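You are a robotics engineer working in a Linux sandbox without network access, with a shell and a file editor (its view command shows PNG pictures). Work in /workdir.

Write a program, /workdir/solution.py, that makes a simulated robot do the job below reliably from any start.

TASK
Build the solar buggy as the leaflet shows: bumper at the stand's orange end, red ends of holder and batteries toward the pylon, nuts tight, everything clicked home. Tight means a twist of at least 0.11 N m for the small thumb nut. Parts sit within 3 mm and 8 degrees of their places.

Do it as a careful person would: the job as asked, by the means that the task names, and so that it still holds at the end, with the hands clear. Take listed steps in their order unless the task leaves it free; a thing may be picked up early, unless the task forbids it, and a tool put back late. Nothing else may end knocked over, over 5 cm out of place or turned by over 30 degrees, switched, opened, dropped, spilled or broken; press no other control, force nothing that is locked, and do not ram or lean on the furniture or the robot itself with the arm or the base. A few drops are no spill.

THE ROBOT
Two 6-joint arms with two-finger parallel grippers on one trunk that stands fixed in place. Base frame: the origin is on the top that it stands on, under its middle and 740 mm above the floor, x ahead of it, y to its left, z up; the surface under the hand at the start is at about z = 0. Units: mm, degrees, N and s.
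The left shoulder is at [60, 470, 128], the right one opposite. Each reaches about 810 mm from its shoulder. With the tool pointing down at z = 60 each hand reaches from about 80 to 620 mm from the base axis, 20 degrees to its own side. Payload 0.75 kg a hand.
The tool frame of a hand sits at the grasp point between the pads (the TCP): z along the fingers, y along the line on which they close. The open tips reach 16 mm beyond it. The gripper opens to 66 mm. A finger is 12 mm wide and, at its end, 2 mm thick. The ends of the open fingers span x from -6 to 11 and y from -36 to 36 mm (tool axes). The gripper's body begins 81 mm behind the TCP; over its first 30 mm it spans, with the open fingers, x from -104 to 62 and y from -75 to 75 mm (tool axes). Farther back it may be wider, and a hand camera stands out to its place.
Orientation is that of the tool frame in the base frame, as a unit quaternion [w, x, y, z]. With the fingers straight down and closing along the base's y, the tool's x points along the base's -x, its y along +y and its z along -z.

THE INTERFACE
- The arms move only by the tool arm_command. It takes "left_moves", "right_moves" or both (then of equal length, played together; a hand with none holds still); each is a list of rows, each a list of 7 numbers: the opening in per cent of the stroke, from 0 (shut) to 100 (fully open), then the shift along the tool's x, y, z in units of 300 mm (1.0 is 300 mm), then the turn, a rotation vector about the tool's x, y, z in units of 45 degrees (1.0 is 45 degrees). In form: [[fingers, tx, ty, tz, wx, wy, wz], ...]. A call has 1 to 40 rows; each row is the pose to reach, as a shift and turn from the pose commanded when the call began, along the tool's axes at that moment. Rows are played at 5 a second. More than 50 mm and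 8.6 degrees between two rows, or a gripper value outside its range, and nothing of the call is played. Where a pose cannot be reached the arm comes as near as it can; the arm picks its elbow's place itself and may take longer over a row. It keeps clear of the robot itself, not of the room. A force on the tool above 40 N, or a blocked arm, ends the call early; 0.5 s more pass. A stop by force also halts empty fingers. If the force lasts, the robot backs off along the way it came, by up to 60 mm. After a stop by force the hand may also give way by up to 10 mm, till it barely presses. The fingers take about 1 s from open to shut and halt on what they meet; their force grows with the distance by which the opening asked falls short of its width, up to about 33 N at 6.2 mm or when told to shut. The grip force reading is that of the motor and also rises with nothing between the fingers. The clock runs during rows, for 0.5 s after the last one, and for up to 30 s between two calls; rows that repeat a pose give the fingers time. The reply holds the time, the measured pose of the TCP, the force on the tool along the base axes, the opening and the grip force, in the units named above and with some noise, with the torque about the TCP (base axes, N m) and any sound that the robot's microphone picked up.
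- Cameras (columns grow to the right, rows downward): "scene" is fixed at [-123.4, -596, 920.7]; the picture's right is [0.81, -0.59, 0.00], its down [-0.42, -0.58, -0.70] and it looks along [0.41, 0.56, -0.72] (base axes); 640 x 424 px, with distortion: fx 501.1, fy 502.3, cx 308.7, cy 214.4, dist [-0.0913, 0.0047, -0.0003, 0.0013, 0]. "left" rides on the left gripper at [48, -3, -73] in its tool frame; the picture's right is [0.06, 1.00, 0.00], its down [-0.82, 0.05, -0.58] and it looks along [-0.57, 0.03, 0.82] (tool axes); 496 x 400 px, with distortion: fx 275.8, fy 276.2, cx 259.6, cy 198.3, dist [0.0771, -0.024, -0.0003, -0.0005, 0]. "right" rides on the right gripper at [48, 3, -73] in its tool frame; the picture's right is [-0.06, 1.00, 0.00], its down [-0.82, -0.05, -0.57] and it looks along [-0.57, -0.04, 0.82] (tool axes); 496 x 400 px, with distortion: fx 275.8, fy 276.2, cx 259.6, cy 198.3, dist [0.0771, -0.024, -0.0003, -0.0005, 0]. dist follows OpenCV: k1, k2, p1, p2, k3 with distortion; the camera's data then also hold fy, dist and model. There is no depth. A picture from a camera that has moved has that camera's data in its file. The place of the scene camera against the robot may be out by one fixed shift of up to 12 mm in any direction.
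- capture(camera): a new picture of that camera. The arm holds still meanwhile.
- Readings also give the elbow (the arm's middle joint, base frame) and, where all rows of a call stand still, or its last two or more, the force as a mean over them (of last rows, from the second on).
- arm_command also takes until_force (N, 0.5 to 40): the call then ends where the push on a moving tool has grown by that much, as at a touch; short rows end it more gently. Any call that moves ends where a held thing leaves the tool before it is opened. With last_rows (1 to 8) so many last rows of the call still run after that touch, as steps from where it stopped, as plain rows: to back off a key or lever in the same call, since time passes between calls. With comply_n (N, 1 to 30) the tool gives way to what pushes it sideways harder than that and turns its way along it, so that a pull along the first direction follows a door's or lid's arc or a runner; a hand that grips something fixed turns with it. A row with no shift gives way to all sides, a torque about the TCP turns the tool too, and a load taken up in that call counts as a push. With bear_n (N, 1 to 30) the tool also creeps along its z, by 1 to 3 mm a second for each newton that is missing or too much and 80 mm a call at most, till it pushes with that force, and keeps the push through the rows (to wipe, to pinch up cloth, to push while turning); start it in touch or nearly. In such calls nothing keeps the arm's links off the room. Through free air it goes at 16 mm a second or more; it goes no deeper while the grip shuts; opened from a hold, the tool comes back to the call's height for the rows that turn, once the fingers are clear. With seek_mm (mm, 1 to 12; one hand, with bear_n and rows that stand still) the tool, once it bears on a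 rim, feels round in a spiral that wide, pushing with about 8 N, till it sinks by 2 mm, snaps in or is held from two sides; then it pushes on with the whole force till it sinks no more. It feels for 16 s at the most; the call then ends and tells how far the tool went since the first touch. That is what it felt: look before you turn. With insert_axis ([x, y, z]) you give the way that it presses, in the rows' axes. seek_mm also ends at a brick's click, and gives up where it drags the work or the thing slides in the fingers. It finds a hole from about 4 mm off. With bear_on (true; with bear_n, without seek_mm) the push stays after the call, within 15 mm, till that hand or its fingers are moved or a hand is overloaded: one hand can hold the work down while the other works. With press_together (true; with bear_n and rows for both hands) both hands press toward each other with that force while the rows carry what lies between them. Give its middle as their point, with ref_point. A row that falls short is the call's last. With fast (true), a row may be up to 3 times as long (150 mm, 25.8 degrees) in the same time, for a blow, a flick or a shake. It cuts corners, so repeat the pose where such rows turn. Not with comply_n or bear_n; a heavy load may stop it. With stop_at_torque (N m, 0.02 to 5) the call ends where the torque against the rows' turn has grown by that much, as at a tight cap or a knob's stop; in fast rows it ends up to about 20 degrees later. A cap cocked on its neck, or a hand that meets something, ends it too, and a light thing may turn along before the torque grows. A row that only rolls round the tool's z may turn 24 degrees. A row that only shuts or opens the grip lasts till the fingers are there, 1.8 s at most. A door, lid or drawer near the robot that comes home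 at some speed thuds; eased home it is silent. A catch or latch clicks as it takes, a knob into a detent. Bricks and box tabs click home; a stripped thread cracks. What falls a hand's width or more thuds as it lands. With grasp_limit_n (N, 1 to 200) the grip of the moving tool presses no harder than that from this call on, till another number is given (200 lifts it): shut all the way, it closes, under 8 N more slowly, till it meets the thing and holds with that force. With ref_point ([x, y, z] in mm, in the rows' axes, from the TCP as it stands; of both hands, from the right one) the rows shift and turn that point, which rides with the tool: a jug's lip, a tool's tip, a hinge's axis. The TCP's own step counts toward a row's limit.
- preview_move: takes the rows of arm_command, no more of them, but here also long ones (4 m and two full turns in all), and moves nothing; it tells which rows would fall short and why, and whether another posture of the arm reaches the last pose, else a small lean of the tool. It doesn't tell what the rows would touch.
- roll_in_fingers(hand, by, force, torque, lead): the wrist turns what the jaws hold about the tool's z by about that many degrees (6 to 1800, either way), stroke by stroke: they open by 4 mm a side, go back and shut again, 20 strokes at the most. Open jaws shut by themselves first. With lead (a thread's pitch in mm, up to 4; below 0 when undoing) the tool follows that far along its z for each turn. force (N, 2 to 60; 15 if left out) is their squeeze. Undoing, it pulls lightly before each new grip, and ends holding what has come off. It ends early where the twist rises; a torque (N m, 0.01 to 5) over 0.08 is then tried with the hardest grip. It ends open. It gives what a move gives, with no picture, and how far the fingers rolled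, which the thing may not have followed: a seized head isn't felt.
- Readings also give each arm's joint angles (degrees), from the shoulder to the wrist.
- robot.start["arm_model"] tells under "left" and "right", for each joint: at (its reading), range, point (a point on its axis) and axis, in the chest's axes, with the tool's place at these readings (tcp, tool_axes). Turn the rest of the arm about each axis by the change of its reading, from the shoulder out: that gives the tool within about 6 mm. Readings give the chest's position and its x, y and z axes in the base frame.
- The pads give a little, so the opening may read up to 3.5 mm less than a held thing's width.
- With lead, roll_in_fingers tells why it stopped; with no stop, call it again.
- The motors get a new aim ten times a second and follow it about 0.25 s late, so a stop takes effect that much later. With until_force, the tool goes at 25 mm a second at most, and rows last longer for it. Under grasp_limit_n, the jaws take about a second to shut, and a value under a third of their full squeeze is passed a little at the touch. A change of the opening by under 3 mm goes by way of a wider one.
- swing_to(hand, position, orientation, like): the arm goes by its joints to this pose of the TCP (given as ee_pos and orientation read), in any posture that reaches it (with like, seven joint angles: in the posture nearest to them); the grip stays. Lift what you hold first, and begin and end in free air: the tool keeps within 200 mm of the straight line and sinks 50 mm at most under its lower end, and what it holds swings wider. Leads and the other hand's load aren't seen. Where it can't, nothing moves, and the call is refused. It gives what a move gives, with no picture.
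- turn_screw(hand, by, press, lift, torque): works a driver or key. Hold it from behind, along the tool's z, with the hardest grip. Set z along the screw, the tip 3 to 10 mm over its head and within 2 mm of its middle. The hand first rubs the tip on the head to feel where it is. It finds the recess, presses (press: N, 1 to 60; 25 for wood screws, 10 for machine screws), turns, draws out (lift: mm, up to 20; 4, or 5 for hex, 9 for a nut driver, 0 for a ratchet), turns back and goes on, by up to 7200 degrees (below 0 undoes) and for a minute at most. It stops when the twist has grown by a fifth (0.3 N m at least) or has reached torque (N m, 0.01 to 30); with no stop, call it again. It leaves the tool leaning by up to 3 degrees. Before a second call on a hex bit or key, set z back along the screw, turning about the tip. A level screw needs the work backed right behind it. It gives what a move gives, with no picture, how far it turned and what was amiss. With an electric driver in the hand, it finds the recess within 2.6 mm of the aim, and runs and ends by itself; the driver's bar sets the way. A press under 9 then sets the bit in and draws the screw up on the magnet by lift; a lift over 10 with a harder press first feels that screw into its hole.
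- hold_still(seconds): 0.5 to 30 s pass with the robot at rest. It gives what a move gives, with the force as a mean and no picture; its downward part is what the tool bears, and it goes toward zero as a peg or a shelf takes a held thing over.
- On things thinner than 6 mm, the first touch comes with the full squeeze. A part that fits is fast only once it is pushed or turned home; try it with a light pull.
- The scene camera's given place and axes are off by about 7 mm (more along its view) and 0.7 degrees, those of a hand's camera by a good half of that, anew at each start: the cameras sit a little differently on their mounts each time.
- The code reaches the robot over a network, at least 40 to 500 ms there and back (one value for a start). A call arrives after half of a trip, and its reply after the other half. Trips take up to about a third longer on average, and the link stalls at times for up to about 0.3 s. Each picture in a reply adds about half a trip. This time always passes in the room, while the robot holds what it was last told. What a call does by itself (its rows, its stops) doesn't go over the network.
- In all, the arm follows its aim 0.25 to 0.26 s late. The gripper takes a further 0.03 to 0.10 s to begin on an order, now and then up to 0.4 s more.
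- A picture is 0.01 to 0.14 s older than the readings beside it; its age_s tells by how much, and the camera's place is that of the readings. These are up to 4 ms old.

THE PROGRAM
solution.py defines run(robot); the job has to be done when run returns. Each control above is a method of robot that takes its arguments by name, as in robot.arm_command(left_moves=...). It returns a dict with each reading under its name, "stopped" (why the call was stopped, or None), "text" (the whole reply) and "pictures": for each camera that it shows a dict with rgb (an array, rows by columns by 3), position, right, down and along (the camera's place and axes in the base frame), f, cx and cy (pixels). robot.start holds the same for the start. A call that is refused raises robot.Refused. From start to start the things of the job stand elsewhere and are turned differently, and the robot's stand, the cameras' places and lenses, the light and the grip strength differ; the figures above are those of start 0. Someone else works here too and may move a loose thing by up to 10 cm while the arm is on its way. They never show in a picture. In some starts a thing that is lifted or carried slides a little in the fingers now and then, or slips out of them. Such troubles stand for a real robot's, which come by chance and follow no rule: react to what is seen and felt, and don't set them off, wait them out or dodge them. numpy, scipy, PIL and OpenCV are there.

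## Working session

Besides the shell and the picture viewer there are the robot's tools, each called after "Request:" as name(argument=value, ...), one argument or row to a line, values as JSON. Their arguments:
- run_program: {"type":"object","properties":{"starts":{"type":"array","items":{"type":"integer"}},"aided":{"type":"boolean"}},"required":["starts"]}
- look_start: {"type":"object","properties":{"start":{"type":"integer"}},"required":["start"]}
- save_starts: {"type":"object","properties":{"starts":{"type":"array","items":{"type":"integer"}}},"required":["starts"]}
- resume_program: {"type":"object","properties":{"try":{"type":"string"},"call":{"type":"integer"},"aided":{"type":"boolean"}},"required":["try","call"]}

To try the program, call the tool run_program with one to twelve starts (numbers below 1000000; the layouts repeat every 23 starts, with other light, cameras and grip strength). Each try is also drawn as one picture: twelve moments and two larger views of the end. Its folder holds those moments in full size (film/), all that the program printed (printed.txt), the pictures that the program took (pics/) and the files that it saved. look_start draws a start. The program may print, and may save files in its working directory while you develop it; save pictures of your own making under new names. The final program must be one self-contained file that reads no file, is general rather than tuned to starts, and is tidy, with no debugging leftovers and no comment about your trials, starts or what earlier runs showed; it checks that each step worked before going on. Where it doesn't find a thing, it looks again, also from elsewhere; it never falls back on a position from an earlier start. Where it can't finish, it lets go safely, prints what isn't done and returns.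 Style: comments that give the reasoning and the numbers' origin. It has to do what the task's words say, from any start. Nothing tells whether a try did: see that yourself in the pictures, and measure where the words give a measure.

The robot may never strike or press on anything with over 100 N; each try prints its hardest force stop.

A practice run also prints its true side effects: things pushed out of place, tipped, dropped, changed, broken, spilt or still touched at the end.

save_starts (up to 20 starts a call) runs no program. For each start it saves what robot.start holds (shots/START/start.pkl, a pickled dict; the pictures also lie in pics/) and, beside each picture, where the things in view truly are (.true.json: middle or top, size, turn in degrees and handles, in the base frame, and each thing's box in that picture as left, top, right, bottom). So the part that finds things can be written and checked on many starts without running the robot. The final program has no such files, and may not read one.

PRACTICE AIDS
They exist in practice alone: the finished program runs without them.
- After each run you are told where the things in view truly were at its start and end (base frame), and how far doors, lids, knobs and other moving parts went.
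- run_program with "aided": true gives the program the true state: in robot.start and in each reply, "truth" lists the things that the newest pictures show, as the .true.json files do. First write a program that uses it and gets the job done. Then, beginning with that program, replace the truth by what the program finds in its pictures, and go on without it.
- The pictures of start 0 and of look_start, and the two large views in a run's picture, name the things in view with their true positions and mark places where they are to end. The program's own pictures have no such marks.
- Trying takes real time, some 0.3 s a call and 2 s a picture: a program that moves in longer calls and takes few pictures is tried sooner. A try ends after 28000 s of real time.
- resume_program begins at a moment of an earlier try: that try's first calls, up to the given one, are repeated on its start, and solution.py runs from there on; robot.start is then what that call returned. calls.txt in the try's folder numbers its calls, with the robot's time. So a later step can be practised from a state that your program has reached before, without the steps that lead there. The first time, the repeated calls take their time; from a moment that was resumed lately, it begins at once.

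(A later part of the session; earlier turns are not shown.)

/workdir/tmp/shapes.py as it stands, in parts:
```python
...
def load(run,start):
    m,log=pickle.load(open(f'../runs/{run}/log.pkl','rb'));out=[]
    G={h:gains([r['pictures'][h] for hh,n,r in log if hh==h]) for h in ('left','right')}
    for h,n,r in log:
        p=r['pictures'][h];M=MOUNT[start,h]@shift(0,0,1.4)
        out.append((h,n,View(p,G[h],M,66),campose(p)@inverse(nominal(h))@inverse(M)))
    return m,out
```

Request:
run_program(
  starts=[135,136,137,138,140,142,145,149,151,155],
  aided=false,
)

```text
start 135: the program ran to its end; ended at 2005 s after 877 calls; force stops 0; side effects: none; picture: runs/042_start135/film.png
truly, at the start (base frame, mm): buggy chassis middle [480.0, -47.0, 28.0], turned -89.0 degrees; wheel axle middle [182.0, -15.0, 22.0], turned 173.0 degrees; wheel axle middle [166.0, 109.0, 22.0], turned 59.0 degrees; panel spacer middle [248.0, 12.0, 18.0], turned -14.0 degrees; panel spacer middle [518.0, -434.0, 18.0], turned -86.0 degrees; roof panel middle [468.0, -281.0, 14.0], turned -96.0 degrees; buggy motor middle [367.0, -330.0, 8.0], turned 156.0 degrees; axle keeper middle [272.0, 113.0, 5.0], turned -62.0 degrees; axle keeper middle [582.0, 315.0, 5.0], turned 23.0 degrees; bumper middle [360.0, 279.0, 7.0], turned 86.0 degrees; twin cell holder middle [478.0, 149.0, 9.0], turned -76.0 degrees; solar battery middle [287.0, 208.0, 7.0], turned 63.0 degrees; solar battery middle [481.0, 283.0, 7.0], turned -178.0 degrees; switch block middle [274.0, -82.0, 9.0], turned 79.0 degrees; small thumb nut middle [398.0, -126.0, 7.0], turned 0.0 degrees; small thumb nut middle [225.0, -333.0, 7.0], turned -116.0 degrees
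truly, at the end (base frame, mm): buggy chassis middle [335.0, -60.0, 48.0], turned -90.0 degrees; wheel axle middle [334.0, -146.0, 31.0], turned 90.0 degrees; wheel axle middle [335.0, 36.0, 31.0], turned -90.0 degrees; panel spacer middle [335.0, -16.0, 42.0], turned 60.0 degrees; roof panel middle [334.0, -59.0, 62.0], turned 90.0 degrees; buggy motor middle [334.0, 12.0, 92.0], turned -179.0 degrees; axle keeper middle [335.0, -146.0, 43.0], turned -90.0 degrees; axle keeper middle [335.0, 36.0, 43.0], turned 90.0 degrees; bumper middle [335.0, -168.0, 31.0], turned 90.0 degrees; twin cell holder middle [335.0, -58.0, 33.0], turned -90.0 degrees; solar battery middle [320.0, -58.0, 34.0], turned -89.0 degrees; small thumb nut middle [335.0, -16.0, 70.0], turned -149.0 degrees; small thumb nut middle [335.0, -100.0, 70.0], turned 60.0 degrees; motor pylon middle [335.0, 8.0, 58.0], turned 90.0 degrees; saddle clip middle [335.0, 8.0, 94.0], turned 90.0 degrees; pusher propeller middle [334.0, 31.0, 92.0], turned -179.0 degrees
The buggy is built.

start 136: the program ran to its end; ended at 1861 s after 876 calls; force stops 0; side effects: none; picture: runs/042_start136/film.png
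truly, at the start (base frame, mm): buggy chassis middle [455.0, -88.0, 28.0], turned -92.0 degrees; wheel axle middle [240.0, -98.0, 22.0], turned -23.0 degrees; wheel axle middle [101.0, 72.0, 22.0], turned 176.0 degrees; panel spacer middle [245.0, -451.0, 18.0], turned 87.0 degrees; panel spacer middle [392.0, -154.0, 18.0], turned 35.0 degrees; roof panel middle [495.0, -303.0, 14.0], turned -87.0 degrees; buggy motor middle [354.0, -381.0, 8.0], turned 162.0 degrees; axle keeper middle [228.0, 37.0, 5.0], turned -84.0 degrees; axle keeper middle [358.0, 94.0, 5.0], turned 28.0 degrees; bumper middle [266.0, 198.0, 7.0], turned -82.0 degrees; twin cell holder middle [483.0, 87.0, 9.0], turned -90.0 degrees; solar battery middle [366.0, 151.0, 7.0], turned -176.0 degrees; solar battery middle [336.0, 21.0, 10.0], turned 8.0 degrees; switch block middle [617.0, -351.0, 9.0], turned 149.0 degrees; small thumb nut middle [277.0, -331.0, 7.0], turned -50.0 degrees; small thumb nut middle [358.0, -321.0, 7.0], turned -110.0 degrees
truly, at the end (base frame, mm): buggy chassis middle [335.0, -110.0, 48.0], turned -90.0 degrees; wheel axle middle [336.0, -196.0, 31.0], turned -90.0 degrees; wheel axle middle [335.0, -14.0, 31.0], turned 90.0 degrees; panel spacer middle [335.0, -66.0, 42.0], turned 2.0 degrees; panel spacer middle [335.0, -150.0, 42.0], turned -134.0 degrees; roof panel middle [335.0, -108.0, 62.0], turned 90.0 degrees; buggy motor middle [334.0, -38.0, 92.0], turned 180.0 degrees; axle keeper middle [335.0, -196.0, 43.0], turned 90.0 degrees; axle keeper middle [335.0, -14.0, 43.0], turned -90.0 degrees; bumper middle [335.0, -218.0, 31.0], turned 90.0 degrees; twin cell holder middle [335.0, -108.0, 33.0], turned -90.0 degrees; solar battery middle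 [320.0, -108.0, 34.0], turned -89.0 degrees; switch block middle [335.0, -171.0, 33.0], turned -90.0 degrees; small thumb nut middle [335.0, -66.0, 70.0], turned 96.0 degrees; small thumb nut middle [335.0, -150.0, 70.0], turned 35.0 degrees; motor pylon middle [335.0, -42.0, 58.0], turned 90.0 degrees
The buggy is built.

start 137: the program ran to its end; ended at 1844 s after 811 calls; force stops 0; side effects: none; picture: runs/042_start137/film.png
truly, at the start (base frame, mm): buggy chassis middle [441.0, -2.0, 28.0], turned -90.0 degrees; wheel axle middle [130.0, 264.0, 22.0], turned -78.0 degrees; wheel axle middle [140.0, -37.0, 22.0], turned 122.0 degrees; panel spacer middle [368.0, -62.0, 18.0], turned -165.0 degrees; panel spacer middle [360.0, 111.0, 18.0], turned -91.0 degrees; roof panel middle [429.0, -210.0, 14.0], turned -93.0 degrees; buggy motor middle [332.0, -314.0, 8.0], turned 152.0 degrees; axle keeper middle [126.0, 345.0, 5.0], turned -16.0 degrees; axle keeper middle [559.0, 248.0, 5.0], turned 179.0 degrees; bumper middle [244.0, 293.0, 7.0], turned 18.0 degrees; twin cell holder middle [424.0, 169.0, 9.0], turned -102.0 degrees; solar battery middle [330.0, 221.0, 7.0], turned 8.0 degrees; solar battery middle [314.0, 279.0, 7.0], turned -111.0 degrees; switch block middle [183.0, -372.0, 9.0], turned 63.0 degrees; small thumb nut middle [270.0, -170.0, 7.0], turned 131.0 degrees; small thumb nut middle [55.0, -114.0, 7.0], turned -83.0 degrees
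truly, at the end (base frame, mm): buggy chassis middle [285.0, -10.0, 48.0], turned -90.0 degrees; wheel axle middle [285.0, 86.0, 31.0], turned 90.0 degrees; wheel axle middle [286.0, -97.0, 31.0], turned -90.0 degrees; panel spacer middle [285.0, 33.0, 42.0], turned -24.0 degrees; roof panel middle [285.0, -8.0, 62.0], turned 90.0 degrees; buggy motor middle [284.0, 62.0, 92.0], turned -180.0 degrees; axle keeper middle [285.0, 86.0, 43.0], turned -89.0 degrees; axle keeper middle [285.0, -96.0, 43.0], turned -90.0 degrees; bumper middle [285.0, -118.0, 31.0], turned 90.0 degrees; twin cell holder middle [285.0, -8.0, 33.0], turned -90.0 degrees; solar battery middle [270.0, -8.0, 34.0], turned -90.0 degrees; switch block middle [285.0, -71.0, 33.0], turned 90.0 degrees; small thumb nut middle [285.0, -50.0, 70.0], turned -102.0 degrees; small thumb nut middle [285.0, 34.0, 70.0], turned 40.0 degrees; motor pylon middle [285.0, 58.0, 58.0], turned -90.0 degrees; saddle clip middle [285.0, 58.0, 94.0], turned 90.0 degrees
The buggy is built.

start 138: the program ran to its end; ended at 2423 s after 1066 calls; force stops 0; side effects: none; picture: runs/042_start138/film.png
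truly, at the start (base frame, mm): buggy chassis middle [131.0, -4.0, 28.0], turned -106.0 degrees; wheel axle middle [457.0, -68.0, 22.0], turned 79.0 degrees; panel spacer middle [381.0, -124.0, 18.0], turned -143.0 degrees; panel spacer middle [363.0, -348.0, 18.0], turned 139.0 degrees; roof panel middle [475.0, -174.0, 14.0], turned -101.0 degrees; buggy motor middle [311.0, -315.0, 8.0], turned -155.0 degrees; axle keeper middle [463.0, 409.0, 5.0], turned -172.0 degrees; bumper middle [392.0, 253.0, 7.0], turned -142.0 degrees; twin cell holder middle [485.0, 143.0, 9.0], turned 113.0 degrees; solar battery middle [470.0, 45.0, 7.0], turned -18.0 degrees; solar battery middle [351.0, 157.0, 7.0], turned -68.0 degrees; switch block middle [530.0, -280.0, 9.0], turned -120.0 degrees; small thumb nut middle [261.0, -95.0, 7.0], turned -117.0 degrees; small thumb nut middle [371.0, -201.0, 7.0], turned -34.0 degrees; motor pylon middle [316.0, -227.0, 34.0], turned -57.0 degrees; saddle clip middle [267.0, -20.0, 10.0], turned 6.0 degrees
truly, at the end (base frame, mm): buggy chassis middle [335.0, -10.0, 48.0], turned -90.0 degrees; wheel axle middle [334.0, -97.0, 31.0], turned 90.0 degrees; wheel axle middle [335.0, 86.0, 31.0], turned -90.0 degrees; roof panel middle [335.0, -8.0, 62.0], turned 90.0 degrees; axle keeper middle [335.0, -96.0, 43.0], turned -90.0 degrees; axle keeper middle [335.0, 86.0, 43.0], turned 91.0 degrees; bumper middle [335.0, -118.0, 31.0], turned -90.0 degrees; twin cell holder middle [335.0, -8.0, 33.0], turned -90.0 degrees; solar battery middle [320.0, -8.0, 34.0], turned -90.0 degrees; small thumb nut middle [335.0, 34.0, 70.0], turned -127.0 degrees; motor pylon middle [335.0, 58.0, 58.0], turned 89.0 degrees; saddle clip middle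 [335.0, 58.0, 94.0], turned 90.0 degrees; pusher propeller middle [334.0, 81.0, 92.0], turned 180.0 degrees; blue scoop middle [344.0, 376.0, 26.0], turned -90.0 degrees; ball bearing middle [270.0, 410.0, 4.0], turned -90.0 degrees; blue scoop middle [344.0, 448.0, 26.0], turned -90.0 degrees
the axle isn't where it was; trying again
The buggy is built.

start 140: the program ran to its end; ended at 2424 s after 961 calls; force stops 0; side effects: none; picture: runs/042_start140/film.png
truly, at the start (base frame, mm): buggy chassis middle [397.0, 23.0, 28.0], turned -89.0 degrees; wheel axle middle [250.0, 204.0, 22.0], turned -55.0 degrees; wheel axle middle [84.0, 263.0, 22.0], turned 97.0 degrees; panel spacer middle [215.0, -131.0, 18.0], turned -77.0 degrees; panel spacer middle [390.0, -268.0, 18.0], turned 128.0 degrees; roof panel middle [442.0, -172.0, 14.0], turned -88.0 degrees; buggy motor middle [375.0, -184.0, 8.0], turned 177.0 degrees; axle keeper middle [85.0, 45.0, 5.0], turned -107.0 degrees; axle keeper middle [564.0, 254.0, 5.0], turned -41.0 degrees; bumper middle [367.0, 262.0, 7.0], turned -176.0 degrees; twin cell holder middle [440.0, 190.0, 9.0], turned -90.0 degrees; solar battery middle [491.0, 244.0, 7.0], turned 94.0 degrees; solar battery middle [210.0, 38.0, 7.0], turned 8.0 degrees; switch block middle [120.0, -90.0, 9.0], turned -74.0 degrees; small thumb nut middle [226.0, -181.0, 7.0], turned -36.0 degrees; small thumb nut middle [222.0, -254.0, 7.0], turned -157.0 degrees
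truly, at the end (base frame, mm): buggy chassis middle [285.0, -10.0, 48.0], turned -90.0 degrees; wheel axle middle [285.0, -96.0, 31.0], turned -90.0 degrees; wheel axle middle [285.0, 86.0, 31.0], turned 90.0 degrees; panel spacer middle [284.0, 33.0, 42.0], turned 136.0 degrees; roof panel middle [284.0, -8.0, 62.0], turned 90.0 degrees; axle keeper middle [285.0, -96.0, 43.0], turned 90.0 degrees; axle keeper middle [285.0, 86.0, 43.0], turned 90.0 degrees; bumper middle [285.0, -118.0, 31.0], turned 90.0 degrees; twin cell holder middle [285.0, -8.0, 33.0], turned -90.0 degrees; solar battery middle [270.0, -8.0, 34.0], turned -90.0 degrees; small thumb nut middle [285.0, -50.0, 70.0], turned 173.0 degrees; small thumb nut middle [285.0, 34.0, 70.0], turned 10.0 degrees; motor pylon middle [285.0, 58.0, 58.0], turned -90.0 degrees; saddle clip middle [285.0, 58.0, 94.0], turned -90.0 degrees; pusher propeller middle [284.0, 81.0, 92.0], turned 180.0 degrees; blue scoop middle [294.0, 376.0, 26.0], turned -90.0 degrees
there is no clear way for the left arm; trying again
the bumper isn't where it was; trying again
stopped in row 5 (left hand): the held thing left the tool; the commanded pose is now the measured one; trying again
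The buggy is built.

start 142: the program ran to its end; ended at 983 s after 385 calls; force stops 0; side effects: none; picture: runs/042_start142/film.png
truly, at the start (base frame, mm): buggy chassis middle [470.0, -26.0, 28.0], turned -83.0 degrees; wheel axle middle [289.0, 147.0, 22.0], turned -93.0 degrees; wheel axle middle [193.0, 51.0, 22.0], turned 23.0 degrees; panel spacer middle [273.0, -239.0, 18.0], turned 61.0 degrees; panel spacer middle [214.0, -74.0, 18.0], turned 158.0 degrees; roof panel middle [466.0, -216.0, 14.0], turned -88.0 degrees; buggy motor middle [303.0, -348.0, 8.0], turned -145.0 degrees; axle keeper middle [561.0, 324.0, 5.0], turned -164.0 degrees; axle keeper middle [157.0, 161.0, 5.0], turned -101.0 degrees; bumper middle [333.0, 216.0, 7.0], turned -65.0 degrees; twin cell holder middle [665.0, 190.0, 9.0], turned -8.0 degrees; solar battery middle [384.0, 58.0, 7.0], turned 134.0 degrees; solar battery middle [497.0, 364.0, 7.0], turned -90.0 degrees; small thumb nut middle [375.0, -201.0, 7.0], turned 142.0 degrees; small thumb nut middle [355.0, -340.0, 7.0], turned -100.0 degrees; motor pylon middle [391.0, -135.0, 34.0], turned 56.0 degrees
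truly, at the end (base frame, mm): buggy chassis middle [335.0, -59.0, 48.0], turned -90.0 degrees; wheel axle middle [335.0, 37.0, 31.0], turned 90.0 degrees; wheel axle middle [335.0, -145.0, 31.0], turned 90.0 degrees; panel spacer middle [273.0, -239.0, 18.0], turned 61.0 degrees; panel spacer middle [214.0, -74.0, 18.0], turned 158.0 degrees; roof panel middle [466.0, -216.0, 14.0], turned -88.0 degrees; buggy motor middle [303.0, -348.0, 8.0], turned -145.0 degrees; axle keeper middle [335.0, 37.0, 43.0], turned -90.0 degrees; axle keeper middle [335.0, -145.0, 43.0], turned -90.0 degrees; bumper middle [335.0, -167.0, 31.0], turned -89.0 degrees; twin cell holder middle [597.0, 220.0, 9.0], turned -8.0 degrees; solar battery middle [200.0, 18.0, 7.0], turned 120.0 degrees; solar battery middle [497.0, 364.0, 7.0], turned -90.0 degrees; switch block middle [335.0, -120.0, 33.0], turned 90.0 degrees; small thumb nut middle [375.0, -201.0, 7.0], turned 142.0 degrees; small thumb nut middle [355.0, -340.0, 7.0], turned -100.0 degrees
the keeper isn't where it was; trying again
a pose is beyond the left arm's reach; trying again
Stopped, as there is no place to lay the holder down. Not built in: holder, battery, battery, spacer, spacer, panel, nut, nut, pylon, motor, clip, propeller.

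start 145: the program ran to its end; ended at 2109 s after 949 calls; force stops 0; side effects: none; picture: runs/042_start145/film.png
truly, at the start (base frame, mm): buggy chassis middle [444.0, 67.0, 28.0], turned -96.0 degrees; wheel axle middle [213.0, 73.0, 22.0], turned 140.0 degrees; wheel axle middle [266.0, 361.0, 22.0], turned -5.0 degrees; panel spacer middle [524.0, -203.0, 18.0], turned -175.0 degrees; panel spacer middle [363.0, -273.0, 18.0], turned 64.0 degrees; roof panel middle [465.0, -168.0, 14.0], turned -92.0 degrees; buggy motor middle [287.0, -90.0, 8.0], turned -149.0 degrees; axle keeper middle [132.0, 306.0, 5.0], turned -145.0 degrees; axle keeper middle [646.0, 338.0, 5.0], turned -110.0 degrees; bumper middle [479.0, 280.0, 7.0], turned -60.0 degrees; twin cell holder middle [376.0, 265.0, 9.0], turned -74.0 degrees; solar battery middle [394.0, 370.0, 7.0], turned 86.0 degrees; solar battery middle [509.0, 170.0, 7.0], turned -88.0 degrees; switch block middle [216.0, -39.0, 9.0], turned 7.0 degrees; small thumb nut middle [297.0, -147.0, 7.0], turned 137.0 degrees; small thumb nut middle [397.0, -232.0, 7.0], turned -32.0 degrees
truly, at the end (base frame, mm): buggy chassis middle [335.0, 40.0, 48.0], turned -90.0 degrees; wheel axle middle [335.0, -46.0, 31.0], turned -90.0 degrees; wheel axle middle [335.0, 136.0, 31.0], turned 90.0 degrees; panel spacer middle [335.0, 83.0, 42.0], turned -86.0 degrees; roof panel middle [334.0, 42.0, 62.0], turned -90.0 degrees; buggy motor middle [334.0, 112.0, 92.0], turned -180.0 degrees; axle keeper middle [335.0, -46.0, 43.0], turned 91.0 degrees; axle keeper middle [335.0, 136.0, 43.0], turned -90.0 degrees; bumper middle [335.0, -68.0, 31.0], turned 90.0 degrees; twin cell holder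 middle [335.0, 42.0, 33.0], turned -90.0 degrees; switch block middle [335.0, -21.0, 33.0], turned -90.0 degrees; small thumb nut middle [335.0, 84.0, 70.0], turned 18.0 degrees; small thumb nut middle [335.0, 0.0, 70.0], turned 179.0 degrees; motor pylon middle [335.0, 108.0, 58.0], turned 90.0 degrees; saddle clip middle [335.0, 108.0, 94.0], turned 90.0 degrees; pusher propeller middle [334.0, 131.0, 92.0], turned -180.0 degrees
stopped in row 18 (left hand): the held thing left the tool; the commanded pose is now the measured one; trying again
The buggy is built.

start 149: the program ran to its end; ended at 2477 s after 1056 calls; force stops 0; side effects: none; picture: runs/042_start149/film.png
truly, at the start (base frame, mm): buggy chassis middle [480.0, -6.0, 28.0], turned -86.0 degrees; wheel axle middle [197.0, -74.0, 22.0], turned 1.0 degrees; wheel axle middle [192.0, 288.0, 22.0], turned 68.0 degrees; panel spacer middle [259.0, 59.0, 18.0], turned -157.0 degrees; roof panel middle [472.0, -196.0, 14.0], turned -83.0 degrees; buggy motor middle [390.0, -308.0, 8.0], turned -174.0 degrees; axle keeper middle [104.0, -11.0, 5.0], turned 134.0 degrees; axle keeper middle [230.0, 166.0, 5.0], turned -88.0 degrees; bumper middle [307.0, 207.0, 7.0], turned -122.0 degrees; twin cell holder middle [456.0, 210.0, 9.0], turned -80.0 degrees; solar battery middle [528.0, 372.0, 7.0], turned 93.0 degrees; solar battery middle [298.0, 314.0, 7.0], turned 13.0 degrees; switch block middle [451.0, -288.0, 9.0], turned 3.0 degrees; small thumb nut middle [101.0, -91.0, 7.0], turned -165.0 degrees; small thumb nut middle [315.0, -229.0, 7.0], turned -124.0 degrees; motor pylon middle [389.0, -120.0, 34.0], turned -136.0 degrees
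truly, at the end (base frame, mm): buggy chassis middle [335.0, -10.0, 48.0], turned -90.0 degrees; wheel axle middle [336.0, -96.0, 31.0], turned 90.0 degrees; wheel axle middle [335.0, 86.0, 31.0], turned -90.0 degrees; panel spacer middle [335.0, -50.0, 42.0], turned -109.0 degrees; roof panel middle [335.0, -8.0, 62.0], turned -90.0 degrees; buggy motor middle [335.0, 62.0, 92.0], turned -180.0 degrees; axle keeper middle [335.0, 86.0, 43.0], turned 90.0 degrees; bumper middle [335.0, -118.0, 31.0], turned 90.0 degrees; twin cell holder middle [335.0, -8.0, 33.0], turned -89.0 degrees; solar battery middle [320.0, -8.0, 34.0], turned -90.0 degrees; small thumb nut middle [335.0, -50.0, 70.0], turned -71.0 degrees; small thumb nut middle [335.0, 34.0, 70.0], turned 49.0 degrees; motor pylon middle [335.0, 58.0, 58.0], turned 90.0 degrees; saddle clip middle [335.0, 58.0, 94.0], turned 91.0 degrees; pusher propeller middle [334.0, 81.0, 92.0], turned 0.0 degrees; blue scoop middle [344.0, 376.0, 26.0], turned -90.0 degrees
stopped in row 11 (right hand): the held thing left the tool; the commanded pose is now the measured one; trying again
The buggy is built.

start 151: the program ran to its end; ended at 2486 s after 1138 calls; force stops 0; side effects: none; picture: runs/042_start151/film.png
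truly, at the start (base frame, mm): buggy chassis middle [405.0, -60.0, 28.0], turned -90.0 degrees; wheel axle middle [112.0, -24.0, 22.0], turned 20.0 degrees; wheel axle middle [85.0, 136.0, 22.0], turned 139.0 degrees; panel spacer middle [118.0, -112.0, 18.0], turned -68.0 degrees; panel spacer middle [168.0, 70.0, 18.0], turned -132.0 degrees; roof panel middle [443.0, -242.0, 14.0], turned -88.0 degrees; buggy motor middle [295.0, -289.0, 8.0], turned 142.0 degrees; axle keeper middle [210.0, -43.0, 5.0], turned -92.0 degrees; axle keeper middle [259.0, 165.0, 5.0], turned 143.0 degrees; bumper middle [227.0, 272.0, 7.0], turned -134.0 degrees; twin cell holder middle [409.0, 147.0, 9.0], turned 40.0 degrees; solar battery middle [439.0, 353.0, 7.0], turned -44.0 degrees; solar battery middle [554.0, 236.0, 7.0], turned -176.0 degrees; switch block middle [169.0, -109.0, 9.0], turned -24.0 degrees; small thumb nut middle [168.0, -175.0, 7.0], turned 67.0 degrees; small thumb nut middle [95.0, -258.0, 7.0], turned -1.0 degrees
truly, at the end (base frame, mm): buggy chassis middle [285.0, -60.0, 48.0], turned -90.0 degrees; wheel axle middle [285.0, -147.0, 31.0], turned 90.0 degrees; wheel axle middle [286.0, 35.0, 31.0], turned -90.0 degrees; panel spacer middle [285.0, -17.0, 42.0], turned 65.0 degrees; roof panel middle [286.0, -58.0, 62.0], turned 90.0 degrees; axle keeper middle [285.0, -146.0, 43.0], turned 90.0 degrees; axle keeper middle [285.0, 36.0, 43.0], turned 89.0 degrees; bumper middle [285.0, -168.0, 31.0], turned -90.0 degrees; twin cell holder middle [285.0, -58.0, 33.0], turned -90.0 degrees; solar battery middle [270.0, -58.0, 34.0], turned -90.0 degrees; small thumb nut middle [285.0, -100.0, 70.0], turned -154.0 degrees; small thumb nut middle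 [285.0, -16.0, 70.0], turned 141.0 degrees; motor pylon middle [285.0, 8.0, 58.0], turned 91.0 degrees; saddle clip middle [285.0, 8.0, 94.0], turned -90.0 degrees; pusher propeller middle [285.0, 31.0, 92.0], turned 1.0 degrees; blue scoop middle [294.0, 398.0, 26.0], turned -90.0 degrees
the axle isn't where it was; trying again
stopped in row 21 (left hand): the held thing left the tool; the commanded pose is now the measured one; trying again
stopped in row 7 (left hand): the held thing left the tool; the commanded pose is now the measured one; trying again
stopped in row 6 (left hand): the held thing left the tool; the commanded pose is now the measured one; trying again
The buggy is built.

start 155: the program ran to its end; ended at 2187 s after 1033 calls; force stops 0; side effects: none; picture: runs/042_start155/film.png
truly, at the start (base frame, mm): buggy chassis middle [463.0, -28.0, 28.0], turned -88.0 degrees; wheel axle middle [263.0, 176.0, 22.0], turned 110.0 degrees; wheel axle middle [152.0, 72.0, 22.0], turned 61.0 degrees; panel spacer middle [186.0, 7.0, 18.0], turned 159.0 degrees; panel spacer middle [186.0, -146.0, 18.0], turned 108.0 degrees; roof panel middle [481.0, -218.0, 14.0], turned -85.0 degrees; axle keeper middle [628.0, 180.0, 5.0], turned -69.0 degrees; axle keeper middle [465.0, 357.0, 5.0], turned 16.0 degrees; bumper middle [279.0, 304.0, 7.0], turned 160.0 degrees; twin cell holder middle [459.0, 144.0, 9.0], turned -102.0 degrees; solar battery middle [573.0, 332.0, 7.0], turned 89.0 degrees; solar battery middle [384.0, 105.0, 7.0], turned -97.0 degrees; switch block middle [404.0, -244.0, 9.0], turned 80.0 degrees; small thumb nut middle [217.0, -36.0, 7.0], turned -104.0 degrees; small thumb nut middle [222.0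, -199.0, 7.0], turned 135.0 degrees; motor pylon middle [382.0, -168.0, 34.0], turned 81.0 degrees
truly, at the end (base frame, mm): buggy chassis middle [336.0, -60.0, 48.0], turned -90.0 degrees; wheel axle middle [335.0, 36.0, 31.0], turned -90.0 degrees; wheel axle middle [336.0, -146.0, 31.0], turned 90.0 degrees; panel spacer middle [336.0, -17.0, 42.0], turned 146.0 degrees; roof panel middle [336.0, -58.0, 62.0], turned 90.0 degrees; buggy motor middle [336.0, 11.0, 92.0], turned 180.0 degrees; axle keeper middle [335.0, 36.0, 43.0], turned -90.0 degrees; axle keeper middle [336.0, -146.0, 43.0], turned 90.0 degrees; bumper middle [336.0, -168.0, 31.0], turned 90.0 degrees; twin cell holder middle [336.0, -58.0, 33.0], turned -90.0 degrees; solar battery middle [320.0, -58.0, 34.0], turned -90.0 degrees; small thumb nut middle [336.0, -100.0, 70.0], turned -138.0 degrees; small thumb nut middle [335.0, -16.0, 70.0], turned -83.0 degrees; motor pylon middle [335.0, 8.0, 58.0], turned -90.0 degrees; saddle clip middle [335.0, 8.0, 94.0], turned -90.0 degrees; pusher propeller middle [336.0, 31.0, 92.0], turned -2.0 degrees
the hand can't get at the keeper; trying again
the hand can't get at the keeper; trying again
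The buggy is built.
```

View /workdir/runs/042_start142/film.png

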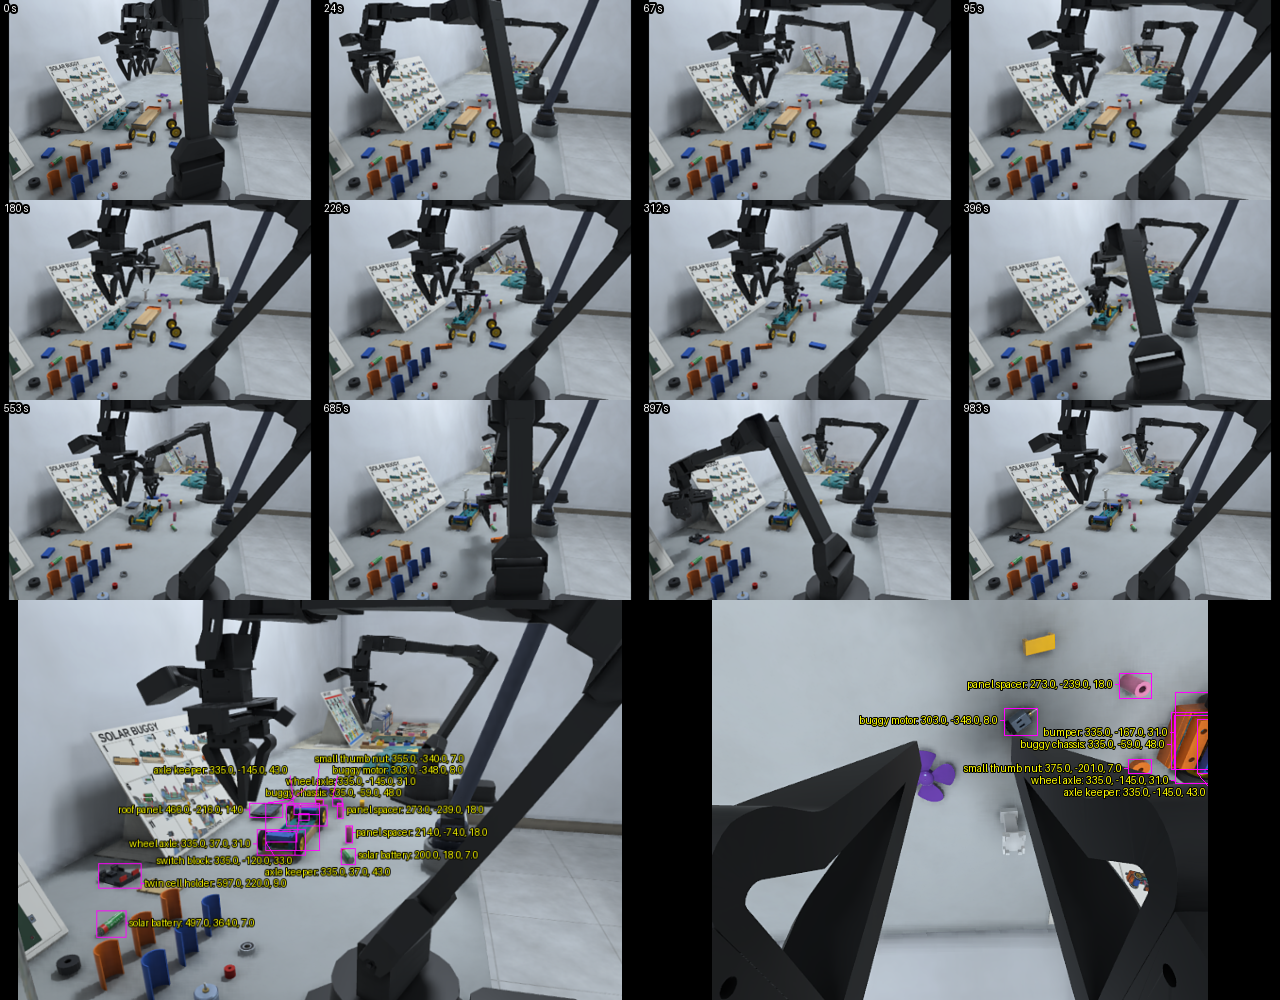

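```bash
cd /workdir; cp solution.py tmp/solution_042.py; cp -r src tmp/src_042; ls runs/042_start142 runs/042_start142/pics | head -30; ls runs/042_start142/pics | wc -l; tail -n 45 runs/042_start142/calls.txt | cut -c1-260
```

```text
runs/042_start142:
calls.txt
film
film.png
pics
printed.txt
solution.py

runs/042_start142/pics:
000_left.json
000_left.png
000_right.json
000_right.png
000_scene.json
000_scene.png
008_left.json
008_left.png
010_left.json
010_left.png
013_left.json
013_left.png
015_left.json
015_left.png
018_left.json
018_left.png
020_left.json
020_left.png
023_left.json
023_left.png
025_left.json
212
341 840.8 s arm_command
342 843.7 s arm_command
343 849.9 s arm_command
344 851.2 s arm_command
345 852.7 s arm_command
346 855.6 s arm_command
347 858.9 s arm_command
348 859.3 s capture
349 862.3 s arm_command
350 862.7 s capture
351 865.6 s arm_command
352 866.1 s capture
353 870.1 s arm_command
354 870.5 s capture
355 874.7 s arm_command
356 880.8 s arm_command
357 883.0 s arm_command
358 883.5 s capture
359 887.3 s arm_command
360 887.8 s capture
361 891.6 s arm_command
362 892.0 s capture
363 896.7 s arm_command
364 897.2 s capture
365 902.6 s arm_command
366 910.7 s arm_command
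367 913.3 s arm_command
368 915.4 s arm_command
369 915.8 s capture
370 918.5 s arm_command
371 918.9 s capture
372 922.2 s arm_command
373 925.4 s arm_command
374 928.4 s arm_command
375 931.2 s arm_command
376 932.9 s arm_command
377 935.2 s arm_command
378 935.7 s capture
379 938.1 s arm_command
380 953.2 s arm_command
381 968.5 s arm_command
382 969.9 s arm_command
383 972.4 s arm_command
384 975.4 s arm_command
385 982.4 s arm_command
```

```bash
cd /workdir/runs/042_start142; ls pics | tail -16; python3 - <<'EOF'
import cv2,glob,json,numpy as np
fs=sorted(glob.glob('pics/3[4-9]*.png'))
ims=[]
for f in fs:
    im=cv2.imread(f);j=json.load(open(f[:-4]+'.json'));print(f,j['position'],j['along'])
    cv2.putText(im,f[5:8],(5,20),0,.7,(0,0,255),2);ims.append(cv2.resize(im,None,fx=.7,fy=.7))
while len(ims)%4: ims.append(ims[0]*0)
cv2.imwrite('/workdir/tmp/m.png',np.vstack([np.hstack(ims[i:i+4]) for i in range(0,len(ims),4)]))
EOF
grep -l "holder" /workdir/runs/04[01]*/log.txt | head -0; ls /workdir/runs | grep -E "start(4|27|50|73|96|119)$"
```

```text
402_left.json
402_left.png
406_left.json
406_left.png
408_left.json
408_left.png
410_left.json
410_left.png
413_left.json
413_left.png
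418_left.json
418_left.png
420_left.json
420_left.png
427_left.json
427_left.png
pics/342_right.png [335.1, -156.3, 139.5] [0.0066, -0.2974, -0.9547]
pics/348_right.png [333.7, -173.6, 173.8] [0.0147, -0.3066, -0.9517]
pics/352_right.png [184.9, -147.3, 152.3] [0.5589, 0.1117, -0.8217]
pics/354_right.png [185.6, -147.1, 120.1] [0.5599, 0.1169, -0.8203]
pics/362_right.png [184.8, -147.0, 116.0] [0.5513, 0.1113, -0.8269]
pics/365_right.png [341.6, -164.4, 153.7] [-0.0361, 0.5147, -0.8566]
pics/369_right.png [342.1, -165.5, 132.7] [-0.0334, 0.5241, -0.8511]
pics/382_right.png [341.2, -166.3, 170.8] [-0.0368, 0.509, -0.86]
pics/385_left.png [615.2, 310.5, 83.1] [0.3764, -0.8868, -0.2683]
pics/387_left.png [623.6, 290.9, 62.6] [0.3842, -0.8865, -0.2579]
pics/396_left.png [444.3, 321.7, 223.7] [0.7057, -0.3636, -0.608]
pics/398_left.png [483.0, 236.7, 262.8] [0.6086, 0.0509, -0.7919]
012_start4
029_start4
030_start4
039_start96
041_start119
```

View /workdir/tmp/m.png

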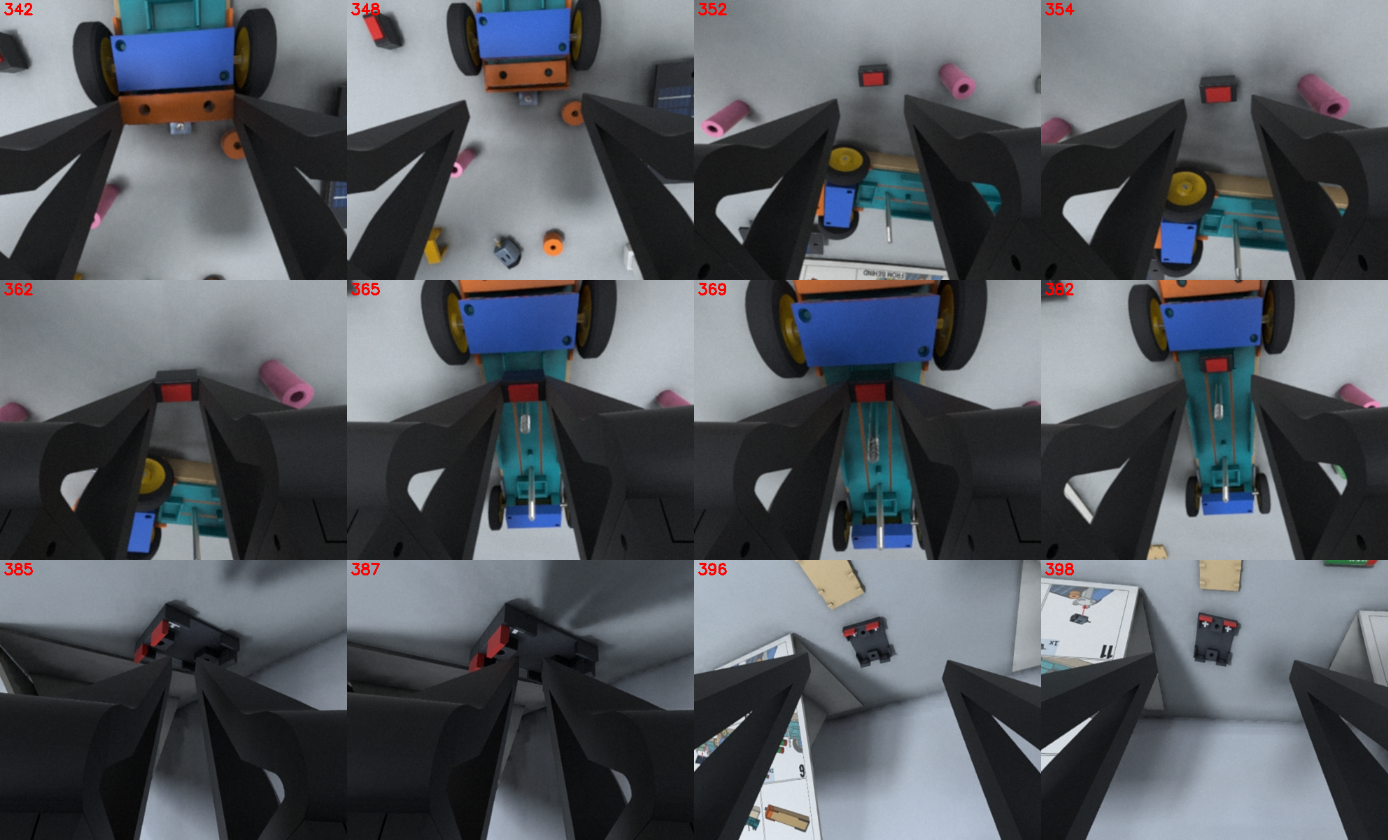

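```bash
cd /workdir/runs/042_start142; python3 - <<'EOF'
import cv2,glob,json,numpy as np
fs=sorted(glob.glob('pics/4*.png'))
ims=[]
for f in fs:
    im=cv2.imread(f);j=json.load(open(f[:-4]+'.json'));print(f,j['position'],j['along'],j['right'])
    cv2.putText(im,f[5:8],(5,20),0,.7,(0,0,255),2);ims.append(cv2.resize(im,None,fx=.7,fy=.7))
while len(ims)%4: ims.append(ims[0]*0)
cv2.imwrite('/workdir/tmp/m.png',np.vstack([np.hstack(ims[i:i+4]) for i in range(0,len(ims),4)]))
EOF
cd /workdir; for r in 039_start96 041_start119; do grep -n -A14 "plan holder" runs/$r/log.txt | cut -c1-220 | head -60; echo; done; cat tmp/dry.py
```

```text
pics/400_left.png [445.7, 152.6, 221.8] [0.6477, 0.4679, -0.6013] [-0.5781, 0.8159, 0.0123]
pics/402_left.png [593.1, 267.6, 281.1] [-0.0827, 0.1692, -0.9821] [-0.9956, -0.0586, 0.0737]
pics/406_left.png [594.8, 347.2, 157.2] [0.0227, -0.8271, -0.5617] [0.9959, 0.068, -0.0598]
pics/408_left.png [493.2, 288.5, 155.7] [0.7116, -0.3624, -0.6019] [0.4195, 0.9064, -0.0499]
pics/410_left.png [495.8, 171.9, 158.4] [0.655, 0.4615, -0.5984] [-0.5814, 0.8136, -0.0089]
pics/413_left.png [587.1, 248.7, 194.4] [-0.1735, 0.1211, -0.9774] [-0.8287, -0.5541, 0.0786]
pics/418_left.png [633.5, 230.7, 152.1] [-0.462, 0.0113, -0.8868] [-0.0598, -0.998, 0.0184]
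pics/420_left.png [638.3, 230.3, 121.3] [-0.4682, 0.0076, -0.8836] [-0.0568, -0.9981, 0.0214]
pics/427_left.png [642.2, 227.5, 118.9] [-0.4579, -0.006, -0.889] [-0.0453, -0.9985, 0.03]
178:298 plan holder left drag 22.08 [674.6  191.32] [649.6  234.63] 12 12 [40. 40.] [-5.24  9.08 20.29]
179-298 travel 1 -0.10
180-299 travel 1 -0.10
181-301 hover 0.75 0.66 290 [-0.79 -0.68  1.42]
182-303 hover 0.71 0.65 364 [-0.24  0.15  1.69]
183-309 dragged [-0.24 -5.02  1.3 ] [10.7 -4.9  3.8]
184-311 opened [-0.25  0.04 -0.16] 0.00
185-312 travel 1 -0.10
186-314 travel 1 -0.10
187-316 travel 1 -0.10
188-318 travel 1 -0.10
189-320 candidate [648.57 229.09  18.  ] [(np.float64(0.68), 0, np.float64(649.0), np.float64(227.0), np.float64(10.0)), (np.float64(0.75), 0, np.float64(649.0), np.float64(227.0), np.float64(9.0))]
190-320 candidate [648.57 229.09  18.  ] [(np.float64(0.36), 170, np.float64(657.0), np.float64(227.0), np.float64(4.0)), (np.float64(0.35), 180, np.float64(653.0), np.float64(228.0), np.float64(9.0))]
191-320 travel 3 -0.10
192-324 travel 1 -0.10
--
198:332 plan holder left 0.00 16.79 [649.24 226.97] [190.  60.] 62 62 [10. 10.] [-23.98   0.    17.66]
199-332 travel 3 -0.10
200-337 hover 0.78 0.70 222 [-0.33 -0.31  1.27]
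201-339 hover 0.73 0.68 322 [ 0.41 -0.05  1.25]
202-343 at grasp [ 1.24  1.17 -2.62]
203-344 shut 49.10 50 [ 0.78  1.28 -0.9 ]
204-346 in hand [0.67 0.67 0.67 0.49 0.61] 450 [0.39 0.11 0.31] [ 0.27  0.52 -0.64]
205-346 travel 3 12.61
206-346 TROUBLE there is no clear way for the left arm [625.18 228.97  38.11]
207-347 travel 3 10.17
208-351 steady
209-353 put down [ 0.77 -1.1  -0.69]
210-355 opened [-0.13 -0.3  -0.16] 61.60
211:356 plan holder right seat 1.95 [190.11  58.6 ] [343.35 -56.45] 27 27 [0. 0.] [13.9  0.  19.5]
212-356 travel 1 -0.10
213-357 travel 1 -0.10
214-359 hover 0.77 0.73 220 [ 0.36 -0.05  0.91]
215-361 hover 0.74 0.72 306 [ 0.18 -0.01  0.92]
216-364 at grasp [ 0.28  1.29 -1.22]
217-365 shut 14.40 15 [ 0.37  1.44 -0.71]
218-367 in hand [0.78 0.78 0.78 0.53 0.47] 183 [-0.04 -0.07 -0.05] [ 0.31 -0.1   0.88]
219-367 carry [ 40.  40.  40.  40.  70. 107. 107.] 76.86
220-370 steady
221-370 base 0.78 384 [ 0.16 -0.08  0.46] [0.11 0.32 0.04]
222-378 base 0.69 496 [ 0.01 -0.11  0.41] [ 0.15  0.24 -0.01]
223-378 off [-0.32 -0.58 11.4 ] [-0.22 -0.26  0.1 ]
224-379 in [ 0.4  -0.49  5.57] [-1.2 -2.8  6.3] 14.40 False
225-380    !  stopped in row 12 (right hand): it sank and bears again, or is held from two sides; the commanded pose is now the measured one

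195:311 plan holder left drag 22.10 [674.41 191.88] [649.41 235.18] 12 12 [40. 40.] [-5.24  9.08 20.29]
196-311 travel 1 -0.10
197-312 travel 1 -0.10
198-314 hover 0.74 0.66 281 [-1.25 -0.98  1.39]
199-316 hover 0.75 0.68 360 [0.03 0.18 1.63]
200-320 dragged [-1.69 -3.69  1.63] [11.6 -4.1  2.8]
201-322 opened [ 0.02 -0.06  0.  ] 0.00
202-323 travel 1 -0.10
203-325 travel 1 -0.10
204-327 travel 1 -0.10
205-329 travel 1 -0.10
206-331 candidate [683.19 184.38  23.  ] [(np.float64(0.12), 161, np.float64(691.0), np.float64(179.0), np.float64(17.0))]
207-331 candidate [643.19 229.38  18.  ] [(np.float64(0.65), 0, np.float64(648.0), np.float64(227.0), np.float64(10.0)), (np.float64(0.72), 0, np.float64(648.0), np.float64(227.0), np.float64(9.0))]
208-331 candidate [643.19 229.38  18.  ] [(np.float64(0.38), 162, np.float64(652.0), np.float64(226.0), np.float64(1.0))]
209-331 travel 3 -0.10
--
216:343 plan holder left 0.00 19.26 [648.01 227.06] [190.  60.] 62 62 [20. 20.] [-26.17   0.    16.42]
217-343 travel 3 -0.10
218-348 hover 0.76 0.70 196 [ 0.12 -0.13  1.29]
219-350 hover 0.74 0.68 320 [-0.05  0.04  1.05]
220-355 at grasp [-0.86  0.23 -0.49]
221-356 shut 49.40 50 [ 1.13  0.36 -0.28]
222-358 in hand [0.69 0.69 0.69 0.39 0.69] 431 [0.46 0.1  0.2 ] [-0.14  0.59 -0.07]
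223-358 travel 3 3.85
224-362 steady
225-364 put down [ 1.62 -0.93 -0.36]
226-366 opened [ 0.1  -0.28 -0.1 ] 62.40
227:367 plan holder right seat 1.95 [189.27  58.51] [344.08 -56.59] 27 27 [0. 0.] [13.9  0.  19.5]
228-367 travel 1 -0.10
229-368 travel 1 -0.10
230-370 hover 0.74 0.70 228 [-0.03  0.27  0.79]
231-372 hover 0.75 0.70 303 [ 0.37 -0.02  0.72]
232-376 at grasp [-0.32  0.69 -2.07]
233-377 shut 14.50 15 [ 0.77  1.35 -0.89]
234-379 in hand [0.81 0.81 0.81 0.64 0.45] 154 [ 0.32 -0.1   0.  ] [-0.02 -0.08  0.31]
235-379 carry [ 41.  41.  41.  40.  70. 107. 107.] 77.07
236-382 steady
237-382 base 0.77 343 [-0.16 -0.03  0.6 ] [ 0.15  0.26 -0.07]
238-385 base 0.71 511 [-0.02  0.29  0.17] [ 0.14  0.25 -0.13]
239-385 off [-0.02  0.31 12.4 ] [-0.08  0.05 -0.07]
240-386 in [-0.44 -0.4   3.47] [-1.2 -2.1  7.6] 14.50 False
241-387 moved [-0.5  -0.49  1.33] [ 1.1  0.1 14.8] False

# dry run of the dev solution on the kinematic stand-in, with fits that always agree
import sys,os,pickle
k=int(sys.argv[1]) if len(sys.argv)>1 else 0
from x6 import *
import fake
f=fake.Fake(k);os.chdir('/tmp');G={};exec(open('/workdir/solution.py').read(),G)
def survey(self):
    E,TW,TH,L,H=CH[k];T=[G['Thing'](G['ALLK'][n],p,*([None] if n=='battery' and p[2,3]>1 else [])) for n,p in TH];self.stand=T[0];self.loose=T[1:];self.leaflets=[G['Thing'](G['leaflet'](w),p) for w,p in L];self.heights=H;self.layers=G['Room'].layered(H)
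    for a in self.arms:a.glide(a.solve(G['hand_pose'](a,*G['PARK'])))
G['Table'].survey=survey;G['STATE']=None
G['fit']=lambda view,solid,guess,*a,**k:G['Fit'](guess,np.eye(6),.8,100)
G['Load'].has_slid=lambda *a:False
def loc(shots,kind,known,H,near=None): return .8,G['Thing'](kind,G['pose'](np.r_[near[:2],0])@LASTP[0],kind.rests[0])
LASTP=[np.eye(4)];G['locate']=loc
G['Shot'].colour_match=lambda *a:1.
og=G['Arm'].grip;opick=G['Builder'].pick;W=[0]
def pick(self,thing,start): W[0]=start.grasp.width;return opick(self,thing,start)
G['Builder'].pick=pick
oc=f.arm_command
def ac(**k):
    r=oc(**k)
    for n in ('left','right'):
        if r[n+'_finger_gap']<.1:r[n+'_finger_gap']=W[0]-1
    return r
f.arm_command=ac
G['run'](f);print(os.popen('grep -c . /tmp/log.txt; grep -A12 Traceback /tmp/log.txt; tail -n 12 /tmp/log.txt').read(),f.calls,round(f.t))
```

View /workdir/tmp/m.png

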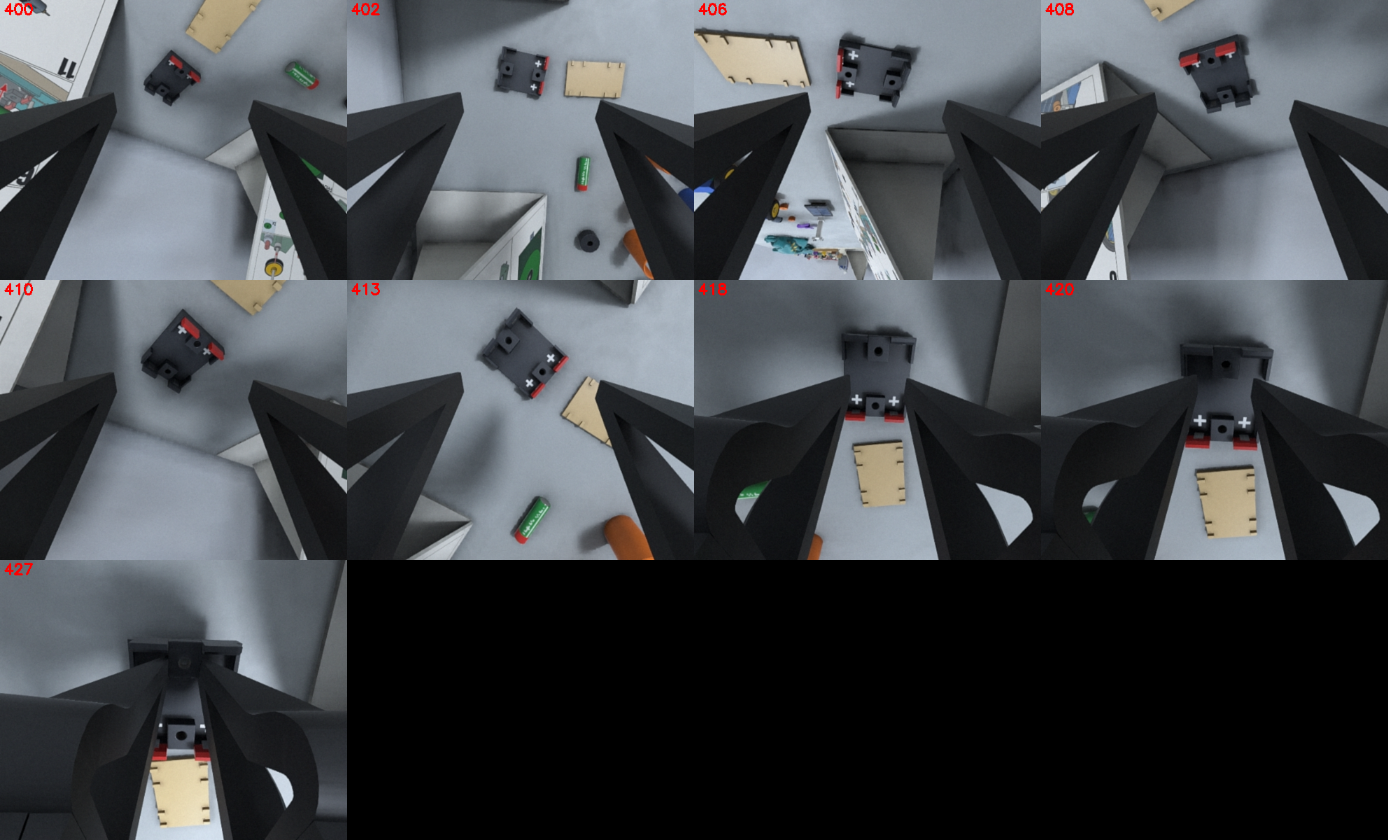

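Request:
save_starts(
  starts=[142],
)

```text
shots/142: start.pkl, pics/000_scene.true.json, pics/000_right.true.json, pics/000_left.true.json
```

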